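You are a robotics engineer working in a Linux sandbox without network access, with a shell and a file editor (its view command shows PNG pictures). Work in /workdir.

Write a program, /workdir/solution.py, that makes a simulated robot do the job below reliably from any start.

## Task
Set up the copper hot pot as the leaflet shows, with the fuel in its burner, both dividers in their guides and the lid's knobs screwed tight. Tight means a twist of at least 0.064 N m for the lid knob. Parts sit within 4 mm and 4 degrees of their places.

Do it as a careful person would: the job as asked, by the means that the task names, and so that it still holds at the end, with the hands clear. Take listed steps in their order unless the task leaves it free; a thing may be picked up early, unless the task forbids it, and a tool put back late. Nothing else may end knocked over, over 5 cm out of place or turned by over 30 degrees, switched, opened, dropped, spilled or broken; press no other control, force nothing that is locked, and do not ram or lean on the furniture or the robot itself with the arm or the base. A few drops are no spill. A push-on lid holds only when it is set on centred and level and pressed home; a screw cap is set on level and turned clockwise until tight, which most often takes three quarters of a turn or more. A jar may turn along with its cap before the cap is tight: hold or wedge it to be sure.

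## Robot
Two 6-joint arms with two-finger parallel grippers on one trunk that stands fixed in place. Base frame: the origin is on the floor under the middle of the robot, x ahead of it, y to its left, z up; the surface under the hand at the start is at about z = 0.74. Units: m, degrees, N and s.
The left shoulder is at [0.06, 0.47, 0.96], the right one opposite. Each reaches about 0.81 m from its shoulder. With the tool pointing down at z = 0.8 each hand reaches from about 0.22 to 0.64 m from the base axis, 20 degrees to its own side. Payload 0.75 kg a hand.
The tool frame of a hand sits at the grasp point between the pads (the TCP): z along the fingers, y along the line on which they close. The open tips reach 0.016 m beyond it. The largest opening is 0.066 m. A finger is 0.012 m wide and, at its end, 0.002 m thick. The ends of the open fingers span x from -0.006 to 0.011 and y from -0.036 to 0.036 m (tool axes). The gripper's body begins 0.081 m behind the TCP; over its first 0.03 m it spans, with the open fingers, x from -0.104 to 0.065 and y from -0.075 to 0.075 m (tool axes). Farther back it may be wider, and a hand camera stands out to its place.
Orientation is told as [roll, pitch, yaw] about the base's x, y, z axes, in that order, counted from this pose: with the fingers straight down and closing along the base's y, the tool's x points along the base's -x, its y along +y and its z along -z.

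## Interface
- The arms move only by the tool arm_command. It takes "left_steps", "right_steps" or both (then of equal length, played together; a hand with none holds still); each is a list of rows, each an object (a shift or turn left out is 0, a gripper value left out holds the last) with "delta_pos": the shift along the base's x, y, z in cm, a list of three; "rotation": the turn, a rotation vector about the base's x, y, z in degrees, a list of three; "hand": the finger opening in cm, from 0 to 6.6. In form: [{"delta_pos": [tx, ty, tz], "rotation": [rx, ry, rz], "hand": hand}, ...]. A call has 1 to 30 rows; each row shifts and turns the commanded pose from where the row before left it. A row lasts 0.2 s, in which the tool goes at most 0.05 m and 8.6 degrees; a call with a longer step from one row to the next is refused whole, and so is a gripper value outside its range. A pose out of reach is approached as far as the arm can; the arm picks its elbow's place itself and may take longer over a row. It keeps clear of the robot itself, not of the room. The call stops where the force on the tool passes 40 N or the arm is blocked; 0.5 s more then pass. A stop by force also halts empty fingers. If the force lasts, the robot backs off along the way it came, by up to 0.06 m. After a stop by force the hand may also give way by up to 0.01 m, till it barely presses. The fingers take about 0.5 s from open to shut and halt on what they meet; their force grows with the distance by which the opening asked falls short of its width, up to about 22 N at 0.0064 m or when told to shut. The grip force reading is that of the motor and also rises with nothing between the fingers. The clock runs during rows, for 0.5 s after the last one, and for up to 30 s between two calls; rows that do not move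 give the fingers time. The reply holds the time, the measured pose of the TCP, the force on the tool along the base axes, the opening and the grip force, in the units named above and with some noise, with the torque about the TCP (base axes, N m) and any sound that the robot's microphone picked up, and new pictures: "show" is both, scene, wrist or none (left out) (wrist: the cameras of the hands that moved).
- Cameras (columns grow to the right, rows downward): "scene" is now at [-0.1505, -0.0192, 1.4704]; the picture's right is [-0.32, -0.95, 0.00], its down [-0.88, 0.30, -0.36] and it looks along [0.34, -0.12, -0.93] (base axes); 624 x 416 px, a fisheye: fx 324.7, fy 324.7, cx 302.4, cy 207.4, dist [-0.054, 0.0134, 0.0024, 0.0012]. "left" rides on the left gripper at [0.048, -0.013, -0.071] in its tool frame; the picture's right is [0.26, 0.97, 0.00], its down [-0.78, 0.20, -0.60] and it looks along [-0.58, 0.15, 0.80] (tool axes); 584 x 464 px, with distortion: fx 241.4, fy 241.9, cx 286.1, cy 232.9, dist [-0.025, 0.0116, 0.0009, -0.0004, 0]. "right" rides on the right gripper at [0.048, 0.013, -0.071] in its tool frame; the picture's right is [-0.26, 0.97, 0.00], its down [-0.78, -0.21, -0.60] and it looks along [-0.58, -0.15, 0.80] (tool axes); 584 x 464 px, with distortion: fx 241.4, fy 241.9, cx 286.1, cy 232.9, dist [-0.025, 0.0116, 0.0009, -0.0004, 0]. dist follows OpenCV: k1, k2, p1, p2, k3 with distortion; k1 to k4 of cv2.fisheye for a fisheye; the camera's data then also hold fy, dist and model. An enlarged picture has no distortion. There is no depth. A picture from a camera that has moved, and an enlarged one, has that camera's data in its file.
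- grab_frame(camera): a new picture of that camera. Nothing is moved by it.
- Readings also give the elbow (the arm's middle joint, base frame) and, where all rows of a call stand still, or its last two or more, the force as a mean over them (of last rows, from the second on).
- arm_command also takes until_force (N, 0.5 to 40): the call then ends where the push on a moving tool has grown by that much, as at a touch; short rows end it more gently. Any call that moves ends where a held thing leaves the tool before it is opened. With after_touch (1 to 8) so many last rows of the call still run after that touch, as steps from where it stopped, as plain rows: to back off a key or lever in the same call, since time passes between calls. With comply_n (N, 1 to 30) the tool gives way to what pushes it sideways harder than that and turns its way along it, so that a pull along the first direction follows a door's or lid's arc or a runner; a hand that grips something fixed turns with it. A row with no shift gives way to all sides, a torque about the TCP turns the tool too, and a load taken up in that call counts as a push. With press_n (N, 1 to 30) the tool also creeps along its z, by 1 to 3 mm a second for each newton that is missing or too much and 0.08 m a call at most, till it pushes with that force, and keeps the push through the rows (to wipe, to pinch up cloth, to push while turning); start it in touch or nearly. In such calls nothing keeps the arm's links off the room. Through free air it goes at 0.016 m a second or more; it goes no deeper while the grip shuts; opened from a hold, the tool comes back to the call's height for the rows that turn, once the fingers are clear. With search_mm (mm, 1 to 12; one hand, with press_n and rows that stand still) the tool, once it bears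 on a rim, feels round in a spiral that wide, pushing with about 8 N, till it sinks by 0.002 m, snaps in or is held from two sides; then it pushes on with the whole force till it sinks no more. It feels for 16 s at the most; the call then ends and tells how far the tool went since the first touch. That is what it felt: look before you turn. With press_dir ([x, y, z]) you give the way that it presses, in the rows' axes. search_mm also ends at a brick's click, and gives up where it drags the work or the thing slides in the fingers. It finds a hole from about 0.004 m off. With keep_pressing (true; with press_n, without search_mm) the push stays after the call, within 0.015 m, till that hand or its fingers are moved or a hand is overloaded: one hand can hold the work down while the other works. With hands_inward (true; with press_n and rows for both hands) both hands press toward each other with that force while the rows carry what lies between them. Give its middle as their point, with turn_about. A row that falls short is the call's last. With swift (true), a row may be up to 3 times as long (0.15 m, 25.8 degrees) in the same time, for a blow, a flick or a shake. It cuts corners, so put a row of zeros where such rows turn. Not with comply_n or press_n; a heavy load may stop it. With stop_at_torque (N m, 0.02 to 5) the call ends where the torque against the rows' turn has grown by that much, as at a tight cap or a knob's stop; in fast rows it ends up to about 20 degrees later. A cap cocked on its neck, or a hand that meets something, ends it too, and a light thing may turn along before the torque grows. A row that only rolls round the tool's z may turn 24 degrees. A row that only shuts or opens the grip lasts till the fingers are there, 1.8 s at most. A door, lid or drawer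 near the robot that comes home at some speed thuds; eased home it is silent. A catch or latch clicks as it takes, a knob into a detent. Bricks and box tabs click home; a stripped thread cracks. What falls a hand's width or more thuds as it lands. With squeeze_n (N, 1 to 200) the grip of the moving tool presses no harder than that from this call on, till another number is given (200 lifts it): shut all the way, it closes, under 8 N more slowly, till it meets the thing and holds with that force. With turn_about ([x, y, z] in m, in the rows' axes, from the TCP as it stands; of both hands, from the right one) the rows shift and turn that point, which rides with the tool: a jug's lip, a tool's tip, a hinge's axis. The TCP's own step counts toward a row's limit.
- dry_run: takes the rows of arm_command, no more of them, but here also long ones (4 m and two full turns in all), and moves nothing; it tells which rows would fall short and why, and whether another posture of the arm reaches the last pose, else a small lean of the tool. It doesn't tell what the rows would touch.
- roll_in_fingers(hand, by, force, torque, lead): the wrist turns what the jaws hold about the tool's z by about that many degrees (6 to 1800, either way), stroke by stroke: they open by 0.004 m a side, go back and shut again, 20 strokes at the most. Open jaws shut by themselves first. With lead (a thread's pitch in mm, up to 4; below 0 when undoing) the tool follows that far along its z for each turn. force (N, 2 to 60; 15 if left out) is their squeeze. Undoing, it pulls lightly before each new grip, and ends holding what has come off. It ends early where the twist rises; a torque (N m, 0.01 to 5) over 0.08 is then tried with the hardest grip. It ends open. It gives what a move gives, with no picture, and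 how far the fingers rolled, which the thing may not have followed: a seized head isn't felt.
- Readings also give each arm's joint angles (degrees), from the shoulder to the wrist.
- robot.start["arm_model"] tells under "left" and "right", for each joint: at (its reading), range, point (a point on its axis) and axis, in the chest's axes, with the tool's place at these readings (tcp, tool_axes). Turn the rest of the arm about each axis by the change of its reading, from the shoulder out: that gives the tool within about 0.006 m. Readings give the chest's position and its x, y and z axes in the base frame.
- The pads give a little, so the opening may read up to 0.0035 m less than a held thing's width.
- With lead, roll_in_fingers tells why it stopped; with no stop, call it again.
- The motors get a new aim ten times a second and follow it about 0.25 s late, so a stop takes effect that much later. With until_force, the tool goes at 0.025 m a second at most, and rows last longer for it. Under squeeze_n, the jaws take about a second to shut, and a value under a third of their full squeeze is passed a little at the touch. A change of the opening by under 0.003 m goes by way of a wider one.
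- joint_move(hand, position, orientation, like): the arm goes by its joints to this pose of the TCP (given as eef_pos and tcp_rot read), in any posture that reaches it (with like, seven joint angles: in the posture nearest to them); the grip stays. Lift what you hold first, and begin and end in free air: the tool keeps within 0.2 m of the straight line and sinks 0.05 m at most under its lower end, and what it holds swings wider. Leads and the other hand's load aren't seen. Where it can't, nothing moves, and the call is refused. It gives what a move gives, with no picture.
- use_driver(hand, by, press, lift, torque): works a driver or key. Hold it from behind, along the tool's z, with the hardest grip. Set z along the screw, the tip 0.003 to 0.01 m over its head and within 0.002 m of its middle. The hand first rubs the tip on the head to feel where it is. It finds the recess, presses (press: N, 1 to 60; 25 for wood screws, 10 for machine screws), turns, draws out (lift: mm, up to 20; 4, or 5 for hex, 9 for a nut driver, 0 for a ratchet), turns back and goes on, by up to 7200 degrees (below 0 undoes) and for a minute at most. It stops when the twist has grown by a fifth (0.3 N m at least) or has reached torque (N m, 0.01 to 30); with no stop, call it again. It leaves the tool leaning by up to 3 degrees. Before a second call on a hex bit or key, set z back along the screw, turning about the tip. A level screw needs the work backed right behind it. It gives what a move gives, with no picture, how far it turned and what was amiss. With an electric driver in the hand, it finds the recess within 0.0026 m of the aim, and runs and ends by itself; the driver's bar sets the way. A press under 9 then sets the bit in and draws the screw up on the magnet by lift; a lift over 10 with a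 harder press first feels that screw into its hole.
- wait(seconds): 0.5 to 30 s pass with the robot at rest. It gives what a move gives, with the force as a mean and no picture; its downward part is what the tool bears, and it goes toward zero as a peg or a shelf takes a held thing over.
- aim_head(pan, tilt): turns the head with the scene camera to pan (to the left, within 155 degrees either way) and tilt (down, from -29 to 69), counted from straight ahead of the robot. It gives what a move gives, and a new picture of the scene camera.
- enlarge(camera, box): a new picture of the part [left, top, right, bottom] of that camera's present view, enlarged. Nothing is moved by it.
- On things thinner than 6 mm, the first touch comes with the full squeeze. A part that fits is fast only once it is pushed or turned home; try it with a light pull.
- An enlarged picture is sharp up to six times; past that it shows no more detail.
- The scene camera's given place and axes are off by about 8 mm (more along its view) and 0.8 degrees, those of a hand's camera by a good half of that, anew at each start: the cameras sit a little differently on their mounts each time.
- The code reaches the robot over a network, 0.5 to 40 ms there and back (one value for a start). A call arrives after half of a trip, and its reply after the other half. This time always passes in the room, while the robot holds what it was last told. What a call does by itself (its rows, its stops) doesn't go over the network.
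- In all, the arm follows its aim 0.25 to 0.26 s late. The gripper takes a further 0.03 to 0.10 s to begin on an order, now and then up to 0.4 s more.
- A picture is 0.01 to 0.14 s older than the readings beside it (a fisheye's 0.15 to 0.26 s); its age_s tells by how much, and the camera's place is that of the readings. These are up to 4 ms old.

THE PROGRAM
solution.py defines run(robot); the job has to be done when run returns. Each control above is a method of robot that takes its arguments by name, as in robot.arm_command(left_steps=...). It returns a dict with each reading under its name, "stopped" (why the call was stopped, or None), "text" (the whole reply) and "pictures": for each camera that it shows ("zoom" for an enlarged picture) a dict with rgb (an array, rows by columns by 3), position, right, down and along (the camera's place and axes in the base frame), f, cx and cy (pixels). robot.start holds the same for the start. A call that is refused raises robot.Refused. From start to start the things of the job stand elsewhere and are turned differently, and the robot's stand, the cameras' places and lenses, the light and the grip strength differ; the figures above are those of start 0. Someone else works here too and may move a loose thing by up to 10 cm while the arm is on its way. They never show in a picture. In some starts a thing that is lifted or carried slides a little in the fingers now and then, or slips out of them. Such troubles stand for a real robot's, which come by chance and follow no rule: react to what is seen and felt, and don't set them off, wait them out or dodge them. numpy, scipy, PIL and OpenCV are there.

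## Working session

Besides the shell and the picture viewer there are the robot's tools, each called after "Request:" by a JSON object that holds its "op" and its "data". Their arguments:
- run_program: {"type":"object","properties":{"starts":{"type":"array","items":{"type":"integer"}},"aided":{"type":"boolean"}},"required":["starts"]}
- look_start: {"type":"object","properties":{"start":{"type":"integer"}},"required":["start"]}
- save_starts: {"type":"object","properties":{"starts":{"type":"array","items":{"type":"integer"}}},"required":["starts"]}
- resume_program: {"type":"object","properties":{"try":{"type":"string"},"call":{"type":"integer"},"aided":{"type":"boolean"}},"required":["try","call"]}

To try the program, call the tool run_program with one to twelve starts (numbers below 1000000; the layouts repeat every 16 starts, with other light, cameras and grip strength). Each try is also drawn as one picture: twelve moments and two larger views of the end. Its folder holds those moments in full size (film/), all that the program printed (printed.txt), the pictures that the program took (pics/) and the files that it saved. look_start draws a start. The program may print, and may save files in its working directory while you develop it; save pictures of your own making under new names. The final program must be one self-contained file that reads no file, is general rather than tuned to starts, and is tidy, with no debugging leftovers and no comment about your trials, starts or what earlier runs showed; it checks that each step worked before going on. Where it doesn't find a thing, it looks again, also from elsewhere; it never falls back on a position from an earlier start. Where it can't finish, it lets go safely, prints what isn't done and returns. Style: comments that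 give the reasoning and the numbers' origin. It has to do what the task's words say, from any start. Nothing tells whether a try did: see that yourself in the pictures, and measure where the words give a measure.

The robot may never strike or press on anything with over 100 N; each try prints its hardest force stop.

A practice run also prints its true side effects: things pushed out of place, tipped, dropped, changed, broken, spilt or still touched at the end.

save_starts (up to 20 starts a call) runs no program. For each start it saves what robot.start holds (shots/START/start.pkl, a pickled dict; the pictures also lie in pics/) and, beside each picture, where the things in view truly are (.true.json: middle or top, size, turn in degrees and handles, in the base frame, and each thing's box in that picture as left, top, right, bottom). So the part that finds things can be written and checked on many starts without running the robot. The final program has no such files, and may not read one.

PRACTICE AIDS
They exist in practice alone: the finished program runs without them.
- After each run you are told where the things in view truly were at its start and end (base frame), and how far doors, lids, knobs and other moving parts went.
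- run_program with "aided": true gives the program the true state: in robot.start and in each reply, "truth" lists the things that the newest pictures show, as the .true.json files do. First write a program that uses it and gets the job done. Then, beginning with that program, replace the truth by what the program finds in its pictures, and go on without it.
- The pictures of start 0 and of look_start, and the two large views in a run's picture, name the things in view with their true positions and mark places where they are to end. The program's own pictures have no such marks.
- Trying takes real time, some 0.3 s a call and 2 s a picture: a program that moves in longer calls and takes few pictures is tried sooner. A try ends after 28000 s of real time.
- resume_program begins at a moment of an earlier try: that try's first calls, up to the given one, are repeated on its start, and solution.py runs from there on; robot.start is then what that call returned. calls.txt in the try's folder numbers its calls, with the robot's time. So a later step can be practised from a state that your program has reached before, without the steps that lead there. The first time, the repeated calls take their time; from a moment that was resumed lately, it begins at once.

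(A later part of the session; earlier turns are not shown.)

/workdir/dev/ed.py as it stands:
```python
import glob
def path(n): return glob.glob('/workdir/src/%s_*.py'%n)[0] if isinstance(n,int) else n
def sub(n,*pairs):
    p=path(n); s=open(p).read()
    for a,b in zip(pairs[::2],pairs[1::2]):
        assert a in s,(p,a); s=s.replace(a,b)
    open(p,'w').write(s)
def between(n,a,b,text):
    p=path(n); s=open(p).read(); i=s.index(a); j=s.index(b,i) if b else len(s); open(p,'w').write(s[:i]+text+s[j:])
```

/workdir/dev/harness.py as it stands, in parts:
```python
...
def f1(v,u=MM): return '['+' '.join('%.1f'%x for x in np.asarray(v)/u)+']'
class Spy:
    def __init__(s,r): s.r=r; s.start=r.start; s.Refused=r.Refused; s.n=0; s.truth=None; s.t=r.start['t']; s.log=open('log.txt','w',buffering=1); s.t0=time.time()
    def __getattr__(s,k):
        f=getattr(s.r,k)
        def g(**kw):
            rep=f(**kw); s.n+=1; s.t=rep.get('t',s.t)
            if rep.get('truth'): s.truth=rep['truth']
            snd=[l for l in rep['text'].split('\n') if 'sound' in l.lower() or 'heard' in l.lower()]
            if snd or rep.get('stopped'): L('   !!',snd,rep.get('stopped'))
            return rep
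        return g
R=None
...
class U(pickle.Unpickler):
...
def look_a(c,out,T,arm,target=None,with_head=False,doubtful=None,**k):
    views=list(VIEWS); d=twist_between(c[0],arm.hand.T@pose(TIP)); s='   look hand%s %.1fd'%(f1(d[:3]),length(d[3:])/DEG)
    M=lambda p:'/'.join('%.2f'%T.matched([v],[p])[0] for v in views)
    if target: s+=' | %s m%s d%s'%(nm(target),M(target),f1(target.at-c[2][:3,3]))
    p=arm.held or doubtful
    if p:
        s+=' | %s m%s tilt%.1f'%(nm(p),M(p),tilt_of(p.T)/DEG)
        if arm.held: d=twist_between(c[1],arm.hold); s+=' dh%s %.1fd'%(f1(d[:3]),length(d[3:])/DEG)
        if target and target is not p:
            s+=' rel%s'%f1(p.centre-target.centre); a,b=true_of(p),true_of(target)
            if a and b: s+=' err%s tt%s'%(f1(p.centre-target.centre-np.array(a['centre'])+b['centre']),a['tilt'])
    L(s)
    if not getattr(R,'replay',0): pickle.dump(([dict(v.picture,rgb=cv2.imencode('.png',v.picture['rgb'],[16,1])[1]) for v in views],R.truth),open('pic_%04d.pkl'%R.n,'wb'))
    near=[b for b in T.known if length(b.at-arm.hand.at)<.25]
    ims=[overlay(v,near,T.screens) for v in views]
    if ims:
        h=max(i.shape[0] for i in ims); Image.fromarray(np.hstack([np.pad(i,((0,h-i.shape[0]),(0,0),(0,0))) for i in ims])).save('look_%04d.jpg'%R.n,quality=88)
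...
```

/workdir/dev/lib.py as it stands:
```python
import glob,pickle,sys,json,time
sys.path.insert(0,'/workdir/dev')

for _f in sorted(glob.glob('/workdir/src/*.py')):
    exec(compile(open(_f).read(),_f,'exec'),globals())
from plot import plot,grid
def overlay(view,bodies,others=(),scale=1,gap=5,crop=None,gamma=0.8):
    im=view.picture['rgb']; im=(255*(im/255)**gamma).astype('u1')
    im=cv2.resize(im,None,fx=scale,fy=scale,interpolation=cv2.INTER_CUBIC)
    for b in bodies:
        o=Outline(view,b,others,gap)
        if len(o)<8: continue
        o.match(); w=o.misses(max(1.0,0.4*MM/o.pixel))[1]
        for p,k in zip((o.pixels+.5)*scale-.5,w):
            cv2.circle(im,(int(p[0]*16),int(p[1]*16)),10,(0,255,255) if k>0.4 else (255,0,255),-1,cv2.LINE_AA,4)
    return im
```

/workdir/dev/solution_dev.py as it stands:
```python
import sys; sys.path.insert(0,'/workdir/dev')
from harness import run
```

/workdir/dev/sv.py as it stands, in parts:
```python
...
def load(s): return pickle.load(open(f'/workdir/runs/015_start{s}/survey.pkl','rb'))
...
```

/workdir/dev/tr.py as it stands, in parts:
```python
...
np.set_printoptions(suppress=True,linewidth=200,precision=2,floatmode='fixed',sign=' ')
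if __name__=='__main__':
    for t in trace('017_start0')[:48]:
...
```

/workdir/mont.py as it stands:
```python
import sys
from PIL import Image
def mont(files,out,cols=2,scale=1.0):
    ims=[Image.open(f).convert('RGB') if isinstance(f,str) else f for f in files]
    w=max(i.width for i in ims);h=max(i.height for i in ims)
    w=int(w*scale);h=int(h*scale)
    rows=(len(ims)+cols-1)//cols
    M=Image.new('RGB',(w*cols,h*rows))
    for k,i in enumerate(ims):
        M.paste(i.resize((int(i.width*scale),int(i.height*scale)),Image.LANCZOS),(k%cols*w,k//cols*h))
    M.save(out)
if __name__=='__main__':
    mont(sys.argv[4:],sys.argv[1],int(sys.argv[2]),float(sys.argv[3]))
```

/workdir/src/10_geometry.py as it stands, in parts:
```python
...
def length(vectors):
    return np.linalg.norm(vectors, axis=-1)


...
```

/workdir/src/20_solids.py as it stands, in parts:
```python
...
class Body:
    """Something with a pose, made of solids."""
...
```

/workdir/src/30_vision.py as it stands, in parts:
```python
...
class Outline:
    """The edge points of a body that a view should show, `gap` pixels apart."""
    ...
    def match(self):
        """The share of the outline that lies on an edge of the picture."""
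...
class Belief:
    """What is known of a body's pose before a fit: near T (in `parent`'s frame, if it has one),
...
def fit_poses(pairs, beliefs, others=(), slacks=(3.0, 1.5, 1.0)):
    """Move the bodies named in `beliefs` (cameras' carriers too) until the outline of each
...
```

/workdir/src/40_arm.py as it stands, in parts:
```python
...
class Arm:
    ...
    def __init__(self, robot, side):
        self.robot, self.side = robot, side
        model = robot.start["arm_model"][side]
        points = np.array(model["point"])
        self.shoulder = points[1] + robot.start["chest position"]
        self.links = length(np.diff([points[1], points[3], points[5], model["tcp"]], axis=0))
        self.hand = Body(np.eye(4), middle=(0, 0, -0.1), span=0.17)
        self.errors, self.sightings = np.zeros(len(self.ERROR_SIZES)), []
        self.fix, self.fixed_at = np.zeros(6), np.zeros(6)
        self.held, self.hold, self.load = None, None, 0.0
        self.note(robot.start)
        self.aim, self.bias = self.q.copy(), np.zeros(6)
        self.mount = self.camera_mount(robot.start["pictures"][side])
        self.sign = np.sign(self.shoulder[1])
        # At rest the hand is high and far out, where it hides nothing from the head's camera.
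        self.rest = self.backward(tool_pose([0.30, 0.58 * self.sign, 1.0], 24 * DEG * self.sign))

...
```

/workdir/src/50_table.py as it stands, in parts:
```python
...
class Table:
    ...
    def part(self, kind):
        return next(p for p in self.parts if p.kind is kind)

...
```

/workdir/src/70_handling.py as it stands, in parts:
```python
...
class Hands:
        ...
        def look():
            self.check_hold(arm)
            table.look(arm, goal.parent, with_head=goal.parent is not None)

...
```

```bash
cd /workdir; sed -n 71,110p runs/019_start0/log.txt | cut -c1-200; ls runs/019_start0 | grep look | tail -14
```

```text
163 STEP stand t=265 real=466
163   take left stand [324.9 380.9 744.6] -73/0
167    look hand[0.6 -0.7 0.2] 0.5d | stand m0.72 d[0.4 -0.3 0.1]
169    look hand[0.1 -0.0 0.1] 0.1d | stand m0.58 d[0.2 -0.0 -0.0]
170    settle True 1 [0.9 -0.2 0.6] 0.3d
172    look hand[0.0 0.2 -0.4] 0.3d | stand m0.52 d[0.1 -0.2 0.1]
176    settle True 4 [0.3 -0.2 0.1] 0.3d
177    grip 0.0 -> 3.1
179    look hand[0.0 0.0 0.0] 0.0d | stand m0.72 tilt1.3 dh[0.2 0.9 1.0] 1.2d
179   lower stand on base True [326.7 53.9 746.2]
183    look hand[-0.3 0.4 -0.4] 0.2d | base m0.66/0.66 d[0.4 0.2 -0.5] | stand m0.72/0.77 tilt1.0 dh[-0.1 0.3 -0.1] 1.0d rel[-1.1 0.9 83.3] err[-0.1 -0.1 1.3] tt1
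186    look hand[-0.2 0.0 0.0] 0.1d | base m0.62/0.65 d[-0.2 -0.1 0.3] | stand m0.43/0.66 tilt0.2 dh[-0.1 -0.1 0.4] 0.2d rel[0.2 -0.5 46.0] err[0.2 0.5 0.0] tt0
189    look hand[0.2 -0.1 0.0] 0.2d | base m0.54/0.65 d[0.1 0.0 0.1] | stand m0.58/0.72 tilt0.5 dh[-0.2 -0.1 -0.0] 0.2d rel[-0.4 -0.8 32.6] err[-0.4 0.2 0.6] tt0
191    grip 15.6 -> 16.0
195    look hand[0.3 1.1 0.1] 0.6d | stand m0.68/0.73 d[-0.3 0.3 -0.3] | stand m0.68/0.73 tilt0.5
195   confirm stand [-1.0 0.3 -0.7] tilt 0.3 yaw -6.3
196 STEP pot t=324 real=599
196   take left pot [500.4 288.7 745.3] -77/0
198    look hand[-0.6 -0.4 -0.1] 0.4d | pot m0.69 d[0.9 -0.7 0.2]
200    look hand[0.2 0.1 -0.3] 0.1d | pot m0.69 d[0.1 -0.1 0.0]
201    settle True 1 [0.2 -0.0 0.5] 0.1d
203    look hand[-0.2 -0.1 0.1] 0.1d | pot m0.60 d[-0.1 -0.0 0.0]
204    settle True 1 [0.4 0.0 0.7] 0.1d
205    grip 0.0 -> 47.2
207    look hand[1.2 -0.4 -0.0] 0.3d | pot m0.58 tilt0.6 dh[0.0 0.1 -0.1] 0.0d
207   lower pot on stand True [326.0 53.2 805.5]
210    look hand[0.0 -0.4 -0.2] 0.2d | stand m0.00/0.29 d[-0.9 -0.3 -0.0] | pot m0.65/0.49 tilt0.1 dh[-0.0 -0.1 -0.0] 0.1d rel[0.3 1.4 114.7] err[1.3 0.4 0.7] tt0
213    look hand[0.3 0.2 -0.4] 0.0d | stand m0.00/0.00 d[1.2 1.2 0.1] | pot m0.66/0.48 tilt0.1 dh[-0.0 0.0 -0.0] 0.1d rel[-0.2 -3.4 96.1] err[-0.2 -0.4 0.1] tt0
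218    settle True 5 [0.1 -0.4 -0.3] 0.1d
220    look hand[1.5 1.9 -4.7] 2.0d | stand m0.00/0.09 d[-0.2 -1.1 -0.0] | pot m0.65/0.27 tilt1.9 dh[-0.0 -0.0 0.0] 0.1d rel[2.8 2.1 92.5] err[2.8 2.1 -4.5] tt0
229    settle True 9 [-0.2 -0.1 -1.1] 0.2d
231    look hand[1.2 2.6 -5.6] 1.0d | stand m0.00/0.00 d[-0.0 0.1 0.0] | pot m0.65/0.21 tilt1.1 dh[-0.0 0.0 -0.1] 0.2d rel[1.1 1.8 90.8] err[4.1 3.8 -10.2] tt2
239    settle True 8 [0.4 0.2 -1.2] 0.2d
241    look hand[1.8 1.2 -2.5] 1.0d | stand m0.00/0.00 d[0.1 0.2 0.0] | pot m0.66/0.13 tilt0.9 dh[-0.0 0.0 0.0] 0.3d rel[1.4 0.8 93.7] err[5.4 3.8 -12.3] tt3
244    look hand[-0.6 -0.7 3.1] 1.1d | stand m0.00/0.00 d[-0.1 -0.2 -0.0] | pot m0.66/0.21 tilt0.8 dh[-0.0 0.0 -0.0] 0.4d rel[0.4 -0.4 88.4] err[5.4 4.6 -8.6] tt3
247    settle False 3 [0.0 -0.7 0.1] 0.1d
249    look hand[2.0 0.2 -1.4] 0.2d | stand m0.00/0.00 d[0.0 0.0 0.0] | pot m0.66/0.25 tilt0.5 dh[-0.8 -0.1 0.1] 0.4d rel[1.9 -0.8 83.1] err[6.9 4.2 -10.9] tt2
251    grip 61.5 -> 61.2
255    look hand[-0.3 -0.3 1.5] 0.2d | pot m0.61/0.60 d[-5.3 -1.5 4.7] | pot m0.61/0.60 tilt3.9
255   confirm pot [4.0 -1.8 4.7] tilt 3.9 yaw 0.7
look_0189.jpg
look_0195.jpg
look_0198.jpg
look_0200.jpg
look_0203.jpg
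look_0207.jpg
look_0210.jpg
look_0213.jpg
look_0220.jpg
look_0231.jpg
look_0241.jpg
look_0244.jpg
look_0249.jpg
look_0255.jpg
```

```bash
cd /workdir/runs/019_start0; python /workdir/mont.py /workdir/pics/a.png 1 1 look_0213.jpg look_0220.jpg
```

```text
(no output)
```

View /workdir/pics/a.png

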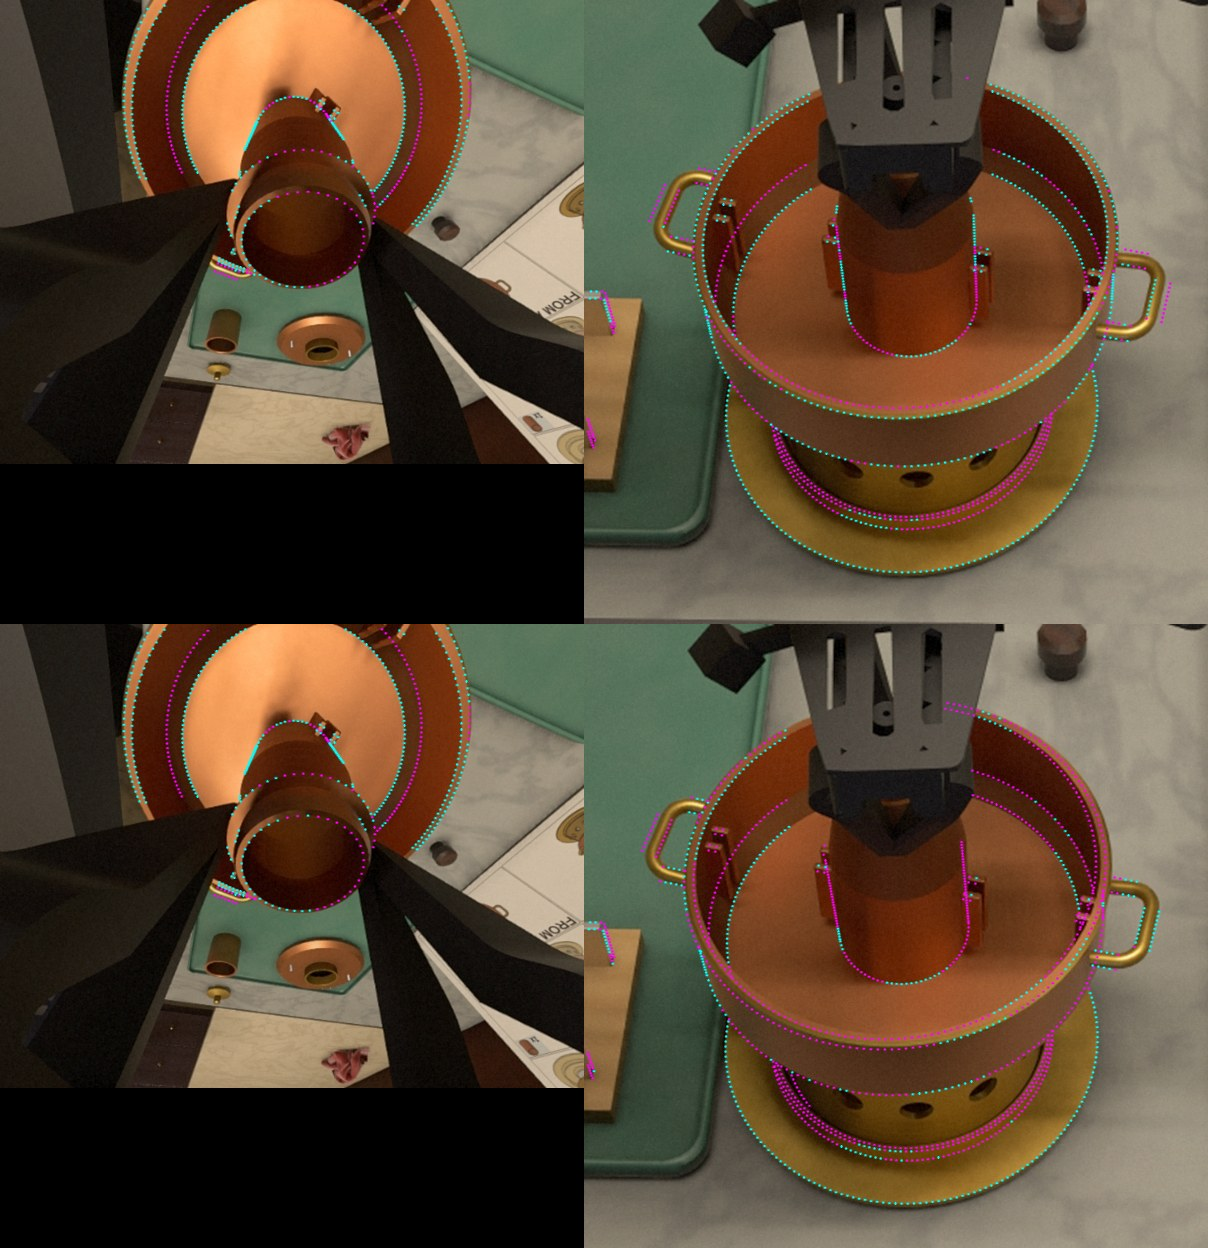

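```bash
cd /workdir; grep -n "STEP\|TROUBLE" runs/019_start5/log.txt | tail -4; awk '/STEP pot/,/TROUBLE the div/' runs/019_start5/log.txt | tail -32 | cut -c1-200
```

```text
102:237 STEP stand t=341 real=628
119:274 STEP pot t=405 real=765
134:306 STEP divider t=458 real=898
157:351 TROUBLE the divider does not sit right
289    look hand[-1.4 2.7 0.4] 0.6d | pot m0.64 tilt0.4 dh[0.1 -0.0 -0.2] 0.2d
289   lower pot on stand True [336.9 58.8 805.4]
293    look hand[0.0 0.9 -0.3] 0.5d | stand m0.00/0.78 d[-0.5 -0.3 0.1] | pot m0.65/0.59 tilt0.3 dh[0.0 -0.0 -0.2] 0.7d rel[0.8 -0.0 112.7] err[-0.2 -0.0 0.7] tt0
296    look hand[-0.0 1.5 -0.3] 0.8d | stand m0.00/0.75 d[0.4 -0.0 -0.1] | pot m0.52/0.57 tilt0.2 dh[-0.4 -0.0 -0.2] 0.9d rel[-0.1 -0.6 98.7] err[-0.1 0.4 0.7] tt0
299    look hand[-0.1 -2.7 0.9] 1.4d | stand m0.00/0.00 d[0.1 0.4 -0.0] | pot m0.72/0.58 tilt0.1 dh[1.1 0.0 0.4] 1.1d rel[-0.0 -1.0 86.9] err[-1.0 0.0 0.9] tt0
301    grip 61.5 -> 61.6
305    look hand[0.1 0.5 -0.4] 0.3d | pot m0.63/0.68 d[0.8 -0.1 0.3] | pot m0.63/0.68 tilt0.2
305   confirm pot [0.8 0.6 0.3] tilt 0.2 yaw 0.4
306 STEP divider t=458 real=898
306   take left divider [372.6 327.0 745.0] -93/10
308    look hand[0.7 -1.7 0.4] 0.7d | divider m0.62 d[0.4 -0.4 -0.1]
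310    look hand[-0.3 0.7 -0.5] 0.3d | divider m0.64 d[-0.4 -1.3 0.0]
314    settle True 4 [0.9 -0.3 1.6] 0.4d
316    look hand[0.1 0.5 0.7] 0.6d | divider m0.66 d[-0.1 0.2 -0.0]
321    settle True 5 [0.1 -0.4 0.1] 0.1d
322    grip 0.0 -> 2.9
324    look hand[0.2 0.1 -0.3] 0.5d | divider m0.72 tilt0.5 dh[0.0 0.4 2.0] 0.8d
324   lower divider on pot True [347.2 108.7 816.4]
327    look hand[0.2 1.0 -1.0] 0.5d | pot m0.74/0.65 d[-0.6 -0.3 0.5] | divider m0.76/0.89 tilt0.5 dh[-1.4 -0.5 -3.3] 1.5d rel[11.1 54.7 100.4] err[-1.9 -0.3 -0.6] tt0
330    look hand[-0.6 -1.1 0.5] 0.5d | pot m0.62/0.63 d[-0.1 -0.1 0.0] | divider m0.84/0.65 tilt0.6 dh[1.5 -0.2 -0.1] 0.6d rel[8.8 49.7 18.4] err[-2.2 0.7 -0.6] tt1
336    settle True 6 [-0.1 0.2 0.0] 0.1d
338    look hand[-0.1 0.0 0.1] 0.1d | pot m0.60/0.63 d[-0.0 0.0 0.1] | divider m0.81/0.61 tilt0.3 dh[-0.1 -0.0 0.1] 0.2d rel[9.6 50.7 16.3] err[-1.4 0.7 0.3] tt0
341    look hand[-0.4 -0.1 -0.1] 0.1d | pot m0.57/0.64 d[0.2 -0.7 -0.1] | divider m0.81/0.62 tilt5.0 dh[2.2 -3.8 -4.4] 8.8d rel[17.8 48.7 8.9] err[-2.2 -0.3 -0.1] tt5
341    settle False 0 [6.2 -1.0 38.7] 5.3d
343    look hand[-2.7 0.7 -21.8] 2.0d | pot m0.49/0.63 d[-0.4 0.2 -0.1] | divider m0.49/0.43 tilt4.0 dh[0.2 3.8 1.1] 7.7d rel[16.6 48.7 -13.6] err[-1.4 0.7 -0.6] tt3
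343    settle False 0 [7.7 -0.6 16.2] 4.0d
345    look hand[0.1 0.2 -1.4] 0.2d | pot m0.48/0.63 d[0.3 0.3 -0.3] | divider m0.47/0.46 tilt3.7 dh[-0.2 0.1 -0.4] 0.7d rel[16.4 48.8 -14.2] err[-1.6 -0.2 -0.2] tt3
345    settle False 0 [7.7 -0.7 15.6] 3.7d
347    grip 16.0 -> 15.9
351    look hand[3.1 -0.7 19.8] 1.7d | divider m0.66/0.82 d[4.5 -3.3 0.0] | divider m0.66/0.82 tilt3.4
351   confirm divider [-2.3 -12.4 -0.5] tilt 3.2 yaw 0.6
351 TROUBLE the divider does not sit right
```

```bash
cd /workdir; awk '/STEP divider/,/TROUBLE the div/' runs/019_start2/log.txt | cut -c1-190; python - <<'E'
import json,collections
S=collections.defaultdict(set)
for s in range(16):
    for t in json.load(open(f'/workdir/shots/{s}/pics/000_scene.true.json'))['things']: S[t['name']].add(tuple(t['size']))
for k,v in S.items(): print(k,list(v)[:4])
E
```

```text
320 STEP divider t=504 real=1072
320   take left divider [321.6 266.3 745.0] -91/10
322    look hand[0.9 -1.3 -0.2] 0.4d | divider m0.57 d[-0.6 0.6 -0.0]
324    look hand[0.0 0.0 0.0] 0.0d | divider m0.29 d[-0.5 -1.0 -0.0]
328    settle True 4 [-0.6 -0.2 0.2] 0.2d
330    look hand[0.7 0.8 2.9] 2.0d | divider m0.55 d[1.5 0.1 0.1]
332    settle True 2 [-0.3 0.3 -0.1] 0.2d
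333    grip 0.0 -> 2.9
335    look hand[-0.7 -1.1 -3.8] 0.8d | divider m0.39 tilt5.0 dh[2.3 -0.8 -1.4] 4.4d
335   lower divider on pot True [344.9 111.5 816.2]
338    look hand[1.3 1.8 -0.3] 1.2d | pot m0.61/0.59 d[1.0 -0.2 0.5] | divider m0.57/0.83 tilt3.9 dh[-3.2 1.1 -1.0] 4.1d rel[9.1 52.2 100.7] err[1.1 1.2 -2.3] tt4
341    look hand[-0.2 -0.8 0.5] 0.5d | pot m0.46/0.58 d[-0.5 -0.2 0.4] | divider m0.57/0.56 tilt1.3 dh[2.2 -0.6 3.5] 1.4d rel[9.3 50.1 13.0] err[1.3 0.1 -2.0] tt1
345    settle True 4 [0.1 0.0 -0.5] 0.1d
347    look hand[-0.2 0.0 -0.0] 0.1d | pot m0.48/0.57 d[0.0 0.0 -0.0] | divider m0.58/0.52 tilt0.2 dh[-0.1 -0.1 -0.4] 0.4d rel[9.6 50.6 16.2] err[0.6 0.6 -1.8] tt1
350    look hand[-0.4 -0.5 -0.1] 0.6d | pot m0.36/0.58 d[-0.3 -0.6 -0.1] | divider m0.56/0.42 tilt0.5 dh[-2.4 0.1 1.0] 0.4d rel[9.5 47.2 -28.0] err[0.5 -2.8 -2.0] tt1
352    grip 16.0 -> 15.7
356    look hand[0.0 0.0 0.0] 0.0d | divider m0.31/0.64 d[-0.4 0.2 0.4] | divider m0.31/0.64 tilt0.5
356   confirm divider [-3.5 -0.3 0.5] tilt 0.7 yaw 0.3
357 STEP divider t=563 real=1208
357   take left divider [264.8 268.2 744.9] -90/-10
359    look hand[7.6 1.3 11.1] 11.2d | divider m0.81 d[0.1 -1.0 -0.0]
361    look hand[-9.8 -3.5 4.2] 2.5d | divider m0.35 d[-0.0 -0.5 0.0]
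363    settle True 2 [-0.5 0.6 -0.4] 0.7d
365    look hand[-3.1 1.5 -4.0] 1.5d | divider m0.48 d[-0.2 -0.6 0.1]
367    settle True 2 [0.3 0.0 -0.3] 0.4d
368    grip 0.0 -> 2.9
370    look hand[-2.6 -1.3 0.4] 0.7d | divider m0.49 tilt2.9 dh[-1.7 1.2 1.4] 3.9d
370   lower divider on pot True [327.3 9.4 816.7]
370 TROUBLE the divider cannot be set down as it is held
hot pot base [(0.16, 0.16, 0.014)]
burner cup [(0.052, 0.052, 0.028)]
fuel tablet [(0.04, 0.04, 0.02)]
flame ring [(0.06, 0.06, 0.022)]
pot stand [(0.11, 0.11, 0.066)]
copper pot [(0.204, 0.16, 0.119)]
broth divider [(0.049, 0.004, 0.04)]
copper lid [(0.164, 0.164, 0.03)]
chimney pipe [(0.05, 0.05, 0.05)]
chimney cap [(0.052, 0.052, 0.028)]
lid knob [(0.025, 0.025, 0.027)]
burner tray [(0.31, 0.336, 0.013)]
pot tray [(0.31, 0.336, 0.017)]
hot pot leaflet [(0.42, 0.193, 0.265)]
```

```bash
cd /workdir/runs/019_start5; python /workdir/mont.py /workdir/pics/a.png 1 1 look_0338.jpg look_0341.jpg
```

```text
(no output)
```

View /workdir/pics/a.png

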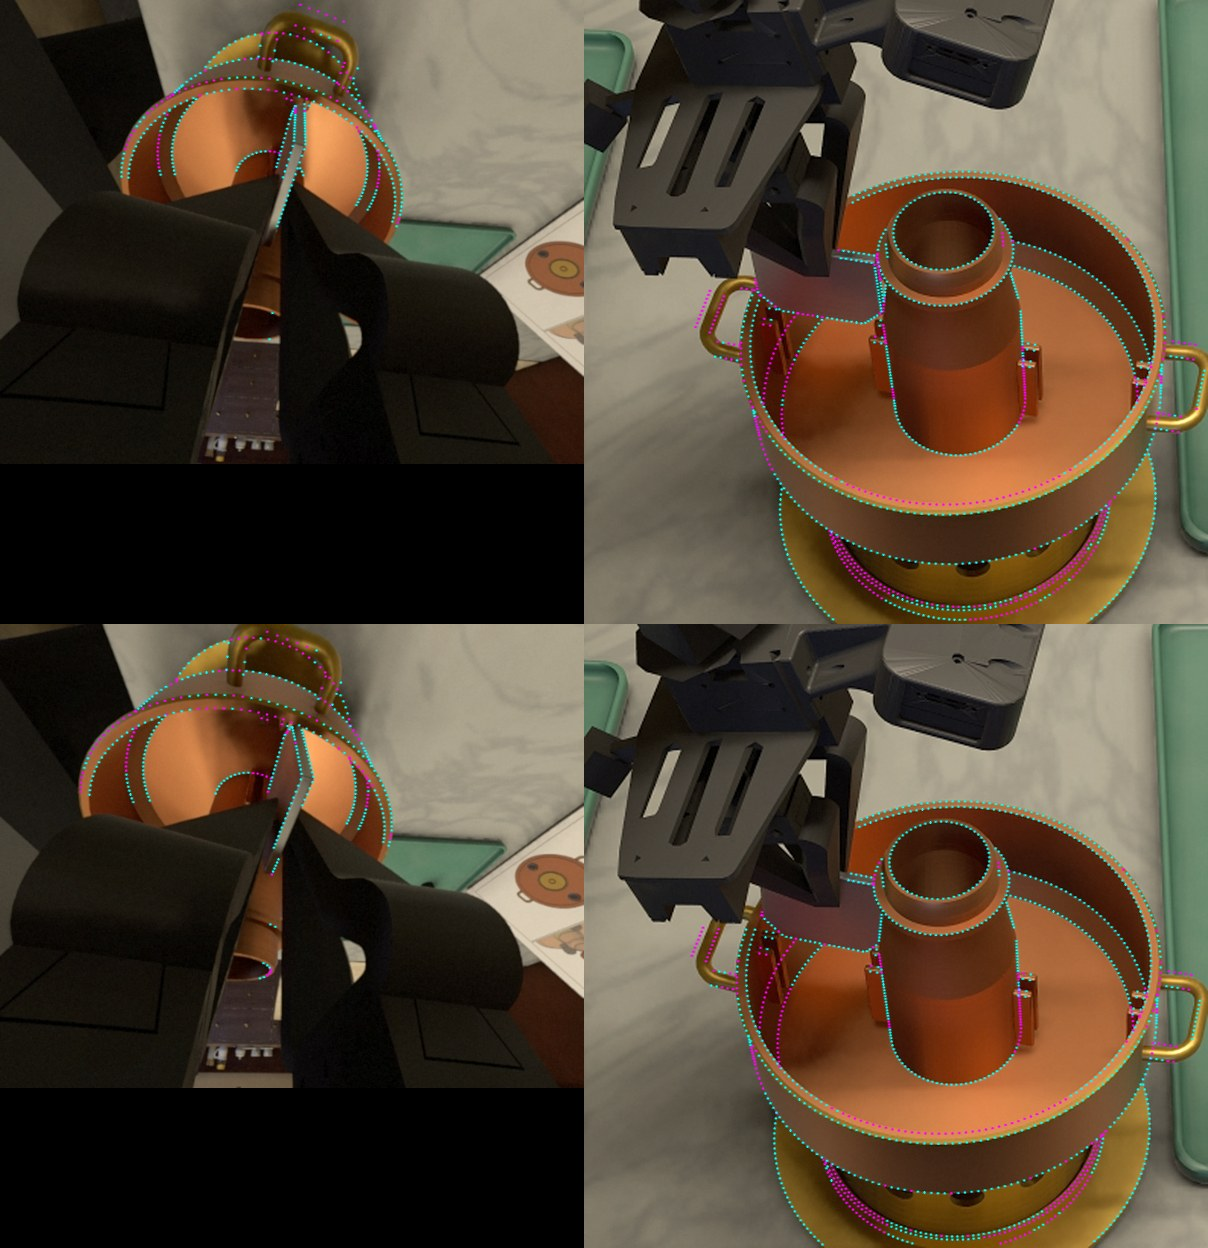

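```bash
cd /workdir; cat > dev/rp.py <<'E'
"""offline replay of looks: rp.py run first last"""
import harness as H
from harness import *
class FR:
    replay=1; n=0; truth=None; log=sys.stdout
    def grab_frame(s,camera): return {'pictures':{camera:s.pics[0]}}
    def enlarge(s,**k): return {'pictures':{'zoom':s.pics[1]}}
H.R=FR()
def numbers(run): return sorted(int(f[-8:-4]) for f in glob.glob(f'/workdir/runs/{run}/pic_*.pkl'))
def get(run,n):
    T,arm,target,with_head,doubtful,k=U(open(f'/workdir/runs/{run}/pre_{n:04d}.pkl','rb')).load()
    pics,truth=pickle.load(open(f'/workdir/runs/{run}/pic_{n:04d}.pkl','rb'))
    for p in T.parts: p.solids=p.kind.solids
    H.R.pics=[dict(p,rgb=cv2.imdecode(p['rgb'],1)) for p in pics]; H.R.truth=truth; H.R.n=n
    return T,arm,(arm,target,with_head,doubtful),k
def replay(run,n):
    T,arm,a,k=get(run,n); os.makedirs('/tmp/rp',exist_ok=True); os.chdir('/tmp/rp')
    try: T.look(*a,**k)
    except Trouble: pass
    return T,arm,list(H.VIEWS)
if __name__=='__main__':
    run=sys.argv[1]
    for n in numbers(run):
        if int(sys.argv[2])<=n<=int(sys.argv[3]): replay(run,n)
E
cat > /tmp/t.py <<'E'
import sys; sys.path.insert(0,'/workdir/dev')
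from rp import *
import cProfile,pstats
pr=cProfile.Profile(); pr.enable(); t=time.time()
for n in numbers('019_start5')[-16:-4]: T,arm,V=replay('019_start5',n)
pr.disable(); print(time.time()-t)
pstats.Stats(pr).sort_stats('cumtime').print_stats(22)
T,arm,V=replay('019_start5',305)
Image.fromarray(np.hstack([cv2.resize(V[0].picture['rgb'][:400,92:492],None,fx=2,fy=2,interpolation=cv2.INTER_CUBIC),cv2.resize(V[1].picture['rgb'],(800,800),interpolation=cv2.INTER_CUBIC)])).save('/workdir/pics/a.png')
E
python /tmp/t.py | cut -c1-150 | tail -30
```

```text
         1099 function calls (1089 primitive calls) in 0.001 seconds

   Ordered by: cumulative time
   List reduced from 85 to 22 due to restriction <22>

   ncalls  tottime  percall  cumtime  percall filename:lineno(function)
        1    0.000    0.000    0.001    0.001 /workdir/dev/rp.py:9(numbers)
      184    0.000    0.000    0.000    0.000 {method 'match' of 're.Pattern' objects}

Traceback (most recent call last):
  File "/tmp/t.py", line 8, in <module>
    T,arm,V=replay('019_start5',305)
            ~~~~~~^^^^^^^^^^^^^^^^^^
  File "/workdir/dev/rp.py", line 17, in replay
    T,arm,a,k=get(run,n); os.makedirs('/tmp/rp',exist_ok=True); os.chdir('/tmp/rp')
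              ~~~^^^^^^^
  File "/workdir/dev/rp.py", line 12, in get
    pics,truth=pickle.load(open(f'/workdir/runs/{run}/pic_{n:04d}.pkl','rb'))
                           ~~~~^^^^^^^^^^^^^^^^^^^^^^^^^^^^^^^^^^^^^^^^^^^^^
FileNotFoundError: [Errno 2] No such file or directory: '/workdir/runs/019_start5/pic_0305.pkl'
```

View /workdir/pics/a.png

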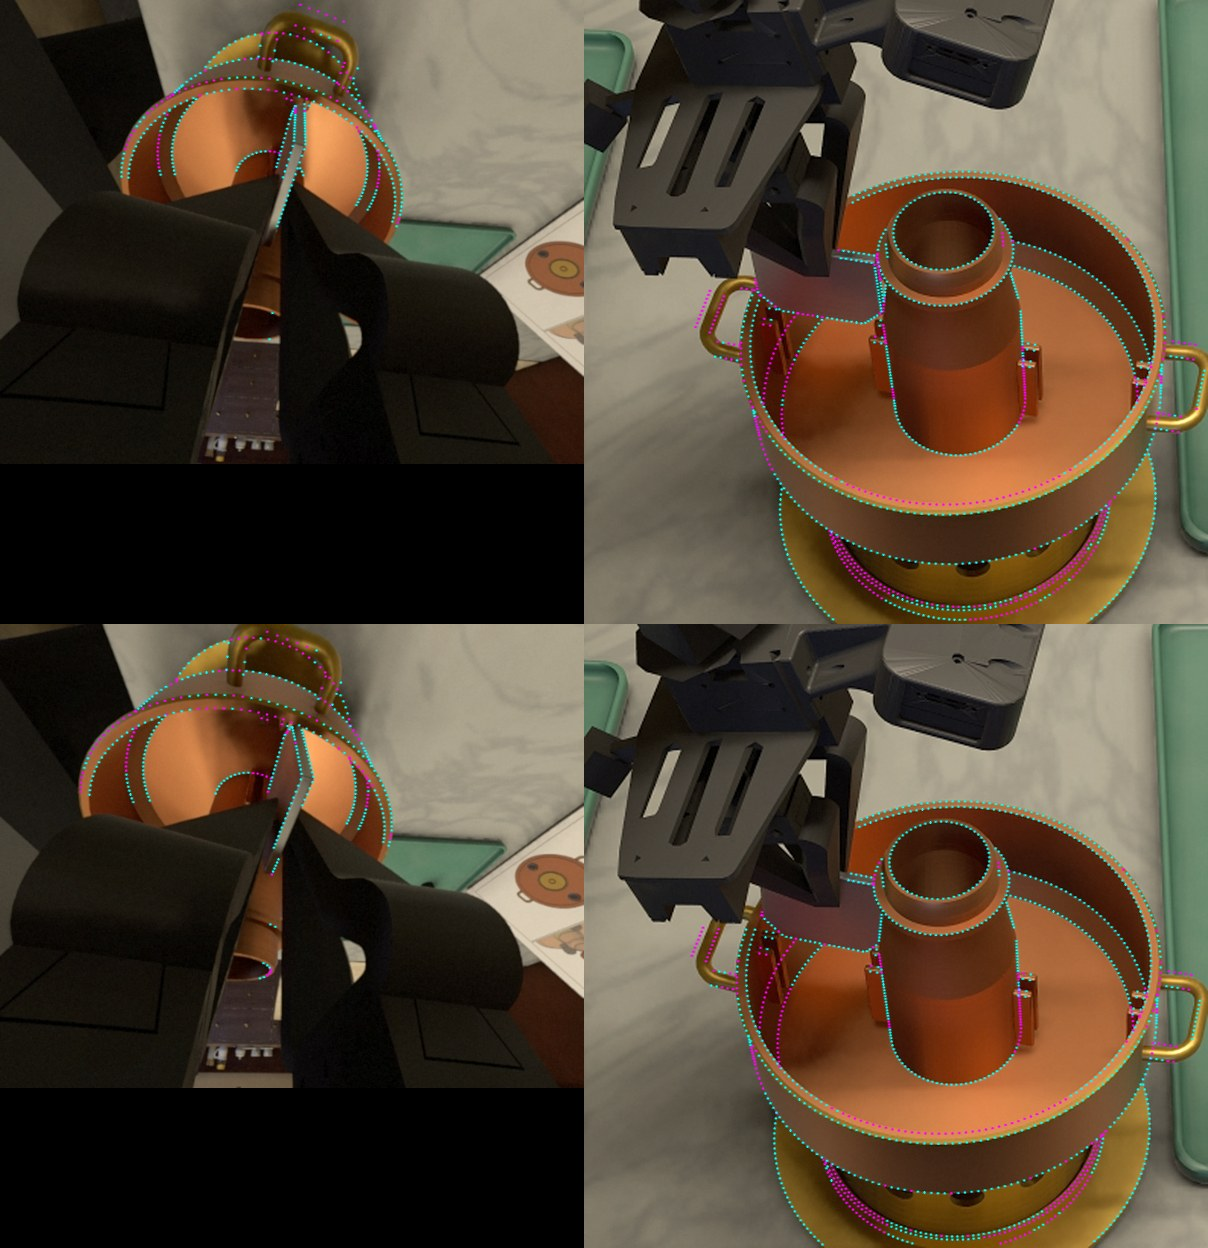

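```bash
cd /workdir; ls runs/019_start5 | sed 's/_[0-9.]*//g' | sort | uniq -c; ls runs/019_start5/pics | head -5; ls runs/019_start5/pics | wc -l;  du -sh runs/019_start5 runs; df -h /workdir | tail -1; ls -la dev/harness.py runs/019_start5/log.txt; sed -n 1,3p runs/019_start5/calls.txt; sed -n 300,306p runs/019_start5/calls.txt | cut -c1-150
```

```text
      1 calls.txt
      1 film
      1 film.png
      1 log.txt
     83 lookjpg
      1 pics
     83 prepkl
      1 printed.txt
      1 solution.py
     10 statepkl
      1 trace.pkl
000_left.json
000_left.png
000_right.json
000_right.png
000_scene.json
268
66M	runs/019_start5
1.1G	runs
/dev/vda        252G  2.6G   79G   4% /
-rw-r--r-- 1 agent agent  5727 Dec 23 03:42 dev/harness.py
-rw-r--r-- 1 agent agent 11974 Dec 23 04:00 runs/019_start5/log.txt
1 2.5 s joint_move
2 4.5 s joint_move
3 5.8 s aim_head
300 449.4 s arm_command
301 450.5 s arm_command
302 453.1 s arm_command
303 456.3 s arm_command
304 456.3 s grab_frame
305 456.4 s enlarge
306 458.5 s wait
```

```bash
cd /workdir; ls runs/019_start5/pics | tail -8; cat runs/019_start5/pics/$(ls runs/019_start5/pics | tail -2 | head -1) | tr -d ' \n' | cut -c1-600; echo; cat runs/019_start5/pics/$(ls runs/019_start5/pics | tail -4 | head -1) | tr -d ' \n' | cut -c1-600; echo; grep -c "grab_frame\|enlarge\|aim_head" runs/019_start5/calls.txt
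```

```text
381_left.json
381_left.png
382_zoom.json
382_zoom.png
387_left.json
387_left.png
388_zoom.json
388_zoom.png
{"position":[-0.1253,0.0001,1.4914],"right":[0.0003,-1.0,0.0],"down":[-0.787,-0.0002,-0.617],"along":[0.617,0.0002,-0.787],"f":1983.9,"cx":687.7,"cy":235.6,"age_s":0.225}

{"position":[0.3186,0.265,0.9675],"right":[0.8796,0.4694,-0.0776],"down":[0.3962,-0.6322,0.6659],"along":[0.2635,-0.6164,-0.742],"f":241.4,"cx":286.1,"cy":232.9,"fy":241.9,"dist":[-0.025,0.0116,0.0009,-0.0004,0],"model":"radial","age_s":0.013}

131
```

```bash
cd /workdir; python - <<'E'
import sys; sys.path.insert(0,'dev')
from ed import *
sub('dev/harness.py',"""    if not getattr(R,'replay',0): pickle.dump(([dict(v.picture,rgb=cv2.imencode('.png',v.picture['rgb'],[16,1])[1]) for v in views],R.truth),open('pic_%04d.pkl'%R.n,'wb'))
    near=""","""    if not R.replay:
        pickle.dump(R.truth,open('truth_%04d.pkl'%R.n,'wb')); return
    near=""","class Spy:\n","class Spy:\n    replay=0\n")
between('dev/rp.py',"def numbers","def replay",'''def numbers(run): return sorted(int(f[-8:-4]) for f in glob.glob(f'/workdir/runs/{run}/pre_*.pkl'))
@functools.lru_cache(None)
def picmap(run):
    d=f'/workdir/runs/{run}/'
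    calls=[int(l.split()[0]) for l in open(d+'calls.txt') if l.split()[3:4] and l.split()[3] in('grab_frame','enlarge','aim_head')]
    fs=sorted((f for f in glob.glob(d+'pics/*.png') if not os.path.basename(f).startswith('000')),key=lambda f:int(os.path.basename(f).split('_')[0]))
    return dict(zip(calls[::-1],fs[::-1]))
def pic(run,n):
    f=picmap(run)[n]; return dict(json.load(open(f[:-3]+'json')),rgb=np.array(Image.open(f).convert('RGB')))
def get(run,n):
    T,arm,target,with_head,doubtful,k=U(open(f'/workdir/runs/{run}/pre_{n:04d}.pkl','rb')).load()
    for p in T.parts: p.solids=p.kind.solids
    f=f'/workdir/runs/{run}/truth_{n:04d}.pkl'
    H.R.pics=[pic(run,m) for m in range(n-bool(with_head),n+1)]; H.R.truth=pickle.load(open(f,'rb')) if os.path.exists(f) else None; H.R.n=n
    return T,arm,(arm,target,with_head,doubtful),k
''')
E
sed -i 's/print_stats(22)/print_stats("workdir",16)/; s/pstats.Stats(pr)/pstats.Stats(pr)/' /tmp/t.py; python /tmp/t.py | cut -c1-150 | tail -30
```

```text
327    look hand[0.2 1.0 -1.0] 0.5d | pot m0.74/0.65 d[-0.6 -0.3 0.5] | divider m0.76/0.89 tilt0.5 dh[-1.4 -0.5 -3.3] 1.5d rel[11.1 54.7 100.4]
330    look hand[-0.6 -1.1 0.5] 0.5d | pot m0.62/0.63 d[-0.1 -0.1 0.0] | divider m0.84/0.65 tilt0.6 dh[1.5 -0.2 -0.1] 0.6d rel[8.8 49.7 18.4]
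338    look hand[-0.1 0.0 0.1] 0.1d | pot m0.60/0.63 d[-0.0 0.0 0.1] | divider m0.81/0.61 tilt0.3 dh[-0.1 -0.0 0.1] 0.2d rel[9.6 50.7 16.3]
21.69565439224243
         6331134 function calls (6327862 primitive calls) in 21.691 seconds

   Ordered by: cumulative time
   List reduced from 761 to 99 due to restriction <'workdir'>
   List reduced from 99 to 16 due to restriction <16>

   ncalls  tottime  percall  cumtime  percall filename:lineno(function)
       12    0.000    0.000   21.689    1.807 /workdir/dev/rp.py:24(replay)
       12    0.001    0.000   21.331    1.778 /workdir/dev/harness.py:43(g)
       12    0.005    0.000   19.752    1.646 /workdir/src/50_table.py:231(look)
       90    0.327    0.004   14.733    0.164 /workdir/src/30_vision.py:149(fit_poses)
     1833    0.697    0.000   13.002    0.007 /workdir/src/30_vision.py:67(__init__)
        9    0.002    0.000   12.035    1.337 /workdir/src/50_table.py:206(refit)
        8    0.001    0.000   11.913    1.489 /workdir/src/50_table.py:220(locate_held)
     1340    0.034    0.000    8.816    0.007 /workdir/src/30_vision.py:156(<genexpr>)
    29087    0.772    0.000    7.952    0.000 /workdir/src/20_solids.py:152(hides)
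       12    0.004    0.000    3.370    0.281 /workdir/src/50_table.py:179(locate_hand)
      121    0.011    0.000    3.203    0.026 /workdir/src/50_table.py:173(matched)
     1252    0.555    0.000    3.192    0.003 /workdir/src/30_vision.py:94(measure)
     7989    2.304    0.000    3.100    0.000 /workdir/src/20_solids.py:54(hides)
    22425    1.038    0.000    2.341    0.000 /workdir/src/20_solids.py:96(hides)
   140406    0.190    0.000    1.995    0.000 /workdir/src/10_geometry.py:74(length)
     4995    0.549    0.000    1.848    0.000 /workdir/src/30_vision.py:108(misses)


305    look hand[0.1 0.5 -0.4] 0.3d | pot m0.63/0.68 d[0.8 -0.1 0.3] | pot m0.63/0.68 tilt0.2
```

View /workdir/pics/a.png

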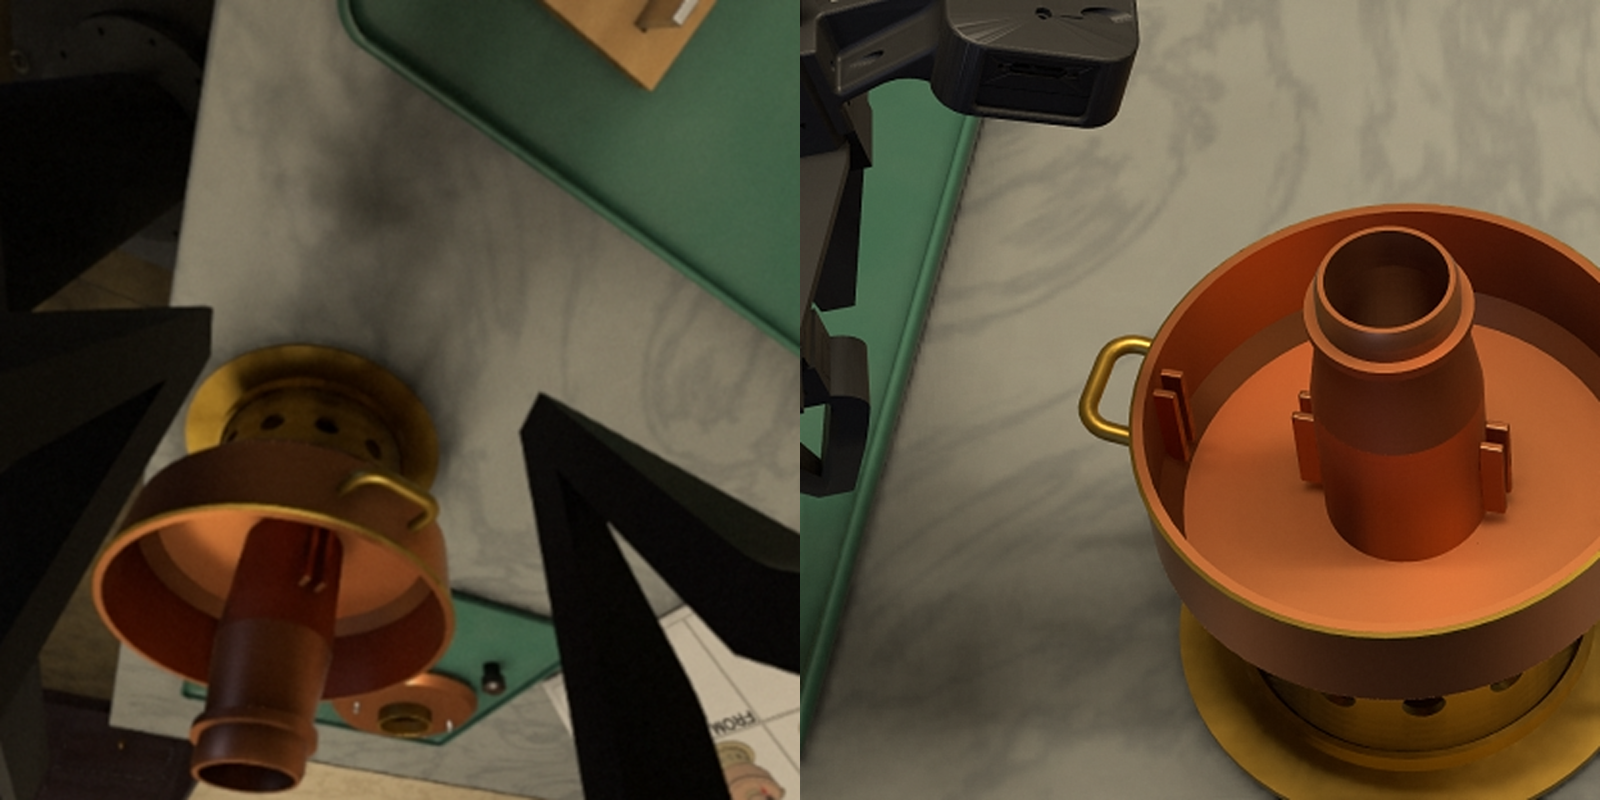

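```bash
cd /workdir; cat > dev/fit_fittings.py <<'E'
from rp import *
import lib
H.L=lambda *a:None
S=[]
for run,ns in (('019_start5',[277,279,281,285,289,293,299,305,327,330,338]),('019_start0',[198,200,203,207,210,213]),('019_start2',[n for n in numbers('019_start2') if 285<n<320]+[338,341,356])):
    for n in ns:
        if n not in numbers(run): continue
        T,arm,V=replay(run,n); pot=T.part(POT)
        for v in V:
            b=Body(pot.T,POT.solids[:1],POT.middle,POT.span); scr=[s for s in T.screens if s is not pot]
            fit_poses([(v,b)],[Belief(b,3,(2,2,.01))],scr,(3,2,1.4,1))
            o=Outline(v,b,scr); m=o.match()
            if m>.5: S.append((run,n,dict(v.picture),v.T,b.T,[(s.T,s.solids,s.middle,s.span) for s in scr if length(s.at-pot.at)<.25]))
            print(run,n,len(o),'%.2f'%m,end='; ')
P_=[(a,b,c,d,e) for a,b,c,d,e,f in S]
pickle.dump(S,open('/tmp/potviews.pkl','wb'))
E
python dev/fit_fittings.py
```

```text
019_start5 289 491 0.64; 019_start5 293 489 0.73; 019_start5 293 749 0.62; 019_start5 299 481 0.72; 019_start5 299 721 0.60; 019_start5 305 347 0.66; 019_start5 305 745 0.71; 019_start5 327 291 0.77; 019_start5 327 911 0.67; 019_start5 330 286 0.65; 019_start5 330 834 0.65; 019_start5 338 282 0.63; 019_start5 338 835 0.65; 019_start0 198 537 0.70; 019_start0 200 535 0.70; 019_start0 203 506 0.62; 019_start0 207 489 0.59; 019_start0 210 489 0.66; 019_start0 210 703 0.51; 019_start0 213 489 0.67; 019_start0 213 696 0.50; 019_start2 286 485 0.61; 019_start2 286 737 0.52; 019_start2 297 485 0.60; 019_start2 297 736 0.52; 019_start2 300 482 0.61; 019_start2 300 726 0.52; 019_start2 305 482 0.62; 019_start2 305 726 0.52; 019_start2 310 475 0.61; 019_start2 310 725 0.52; 019_start2 319 304 0.48; 019_start2 319 746 0.65; 019_start2 338 318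 0.63; 019_start2 338 914 0.61; 019_start2 341 258 0.50; 019_start2 341 836 0.60; 019_start2 356 296 0.45; 019_start2 356 629 0.66; 
```

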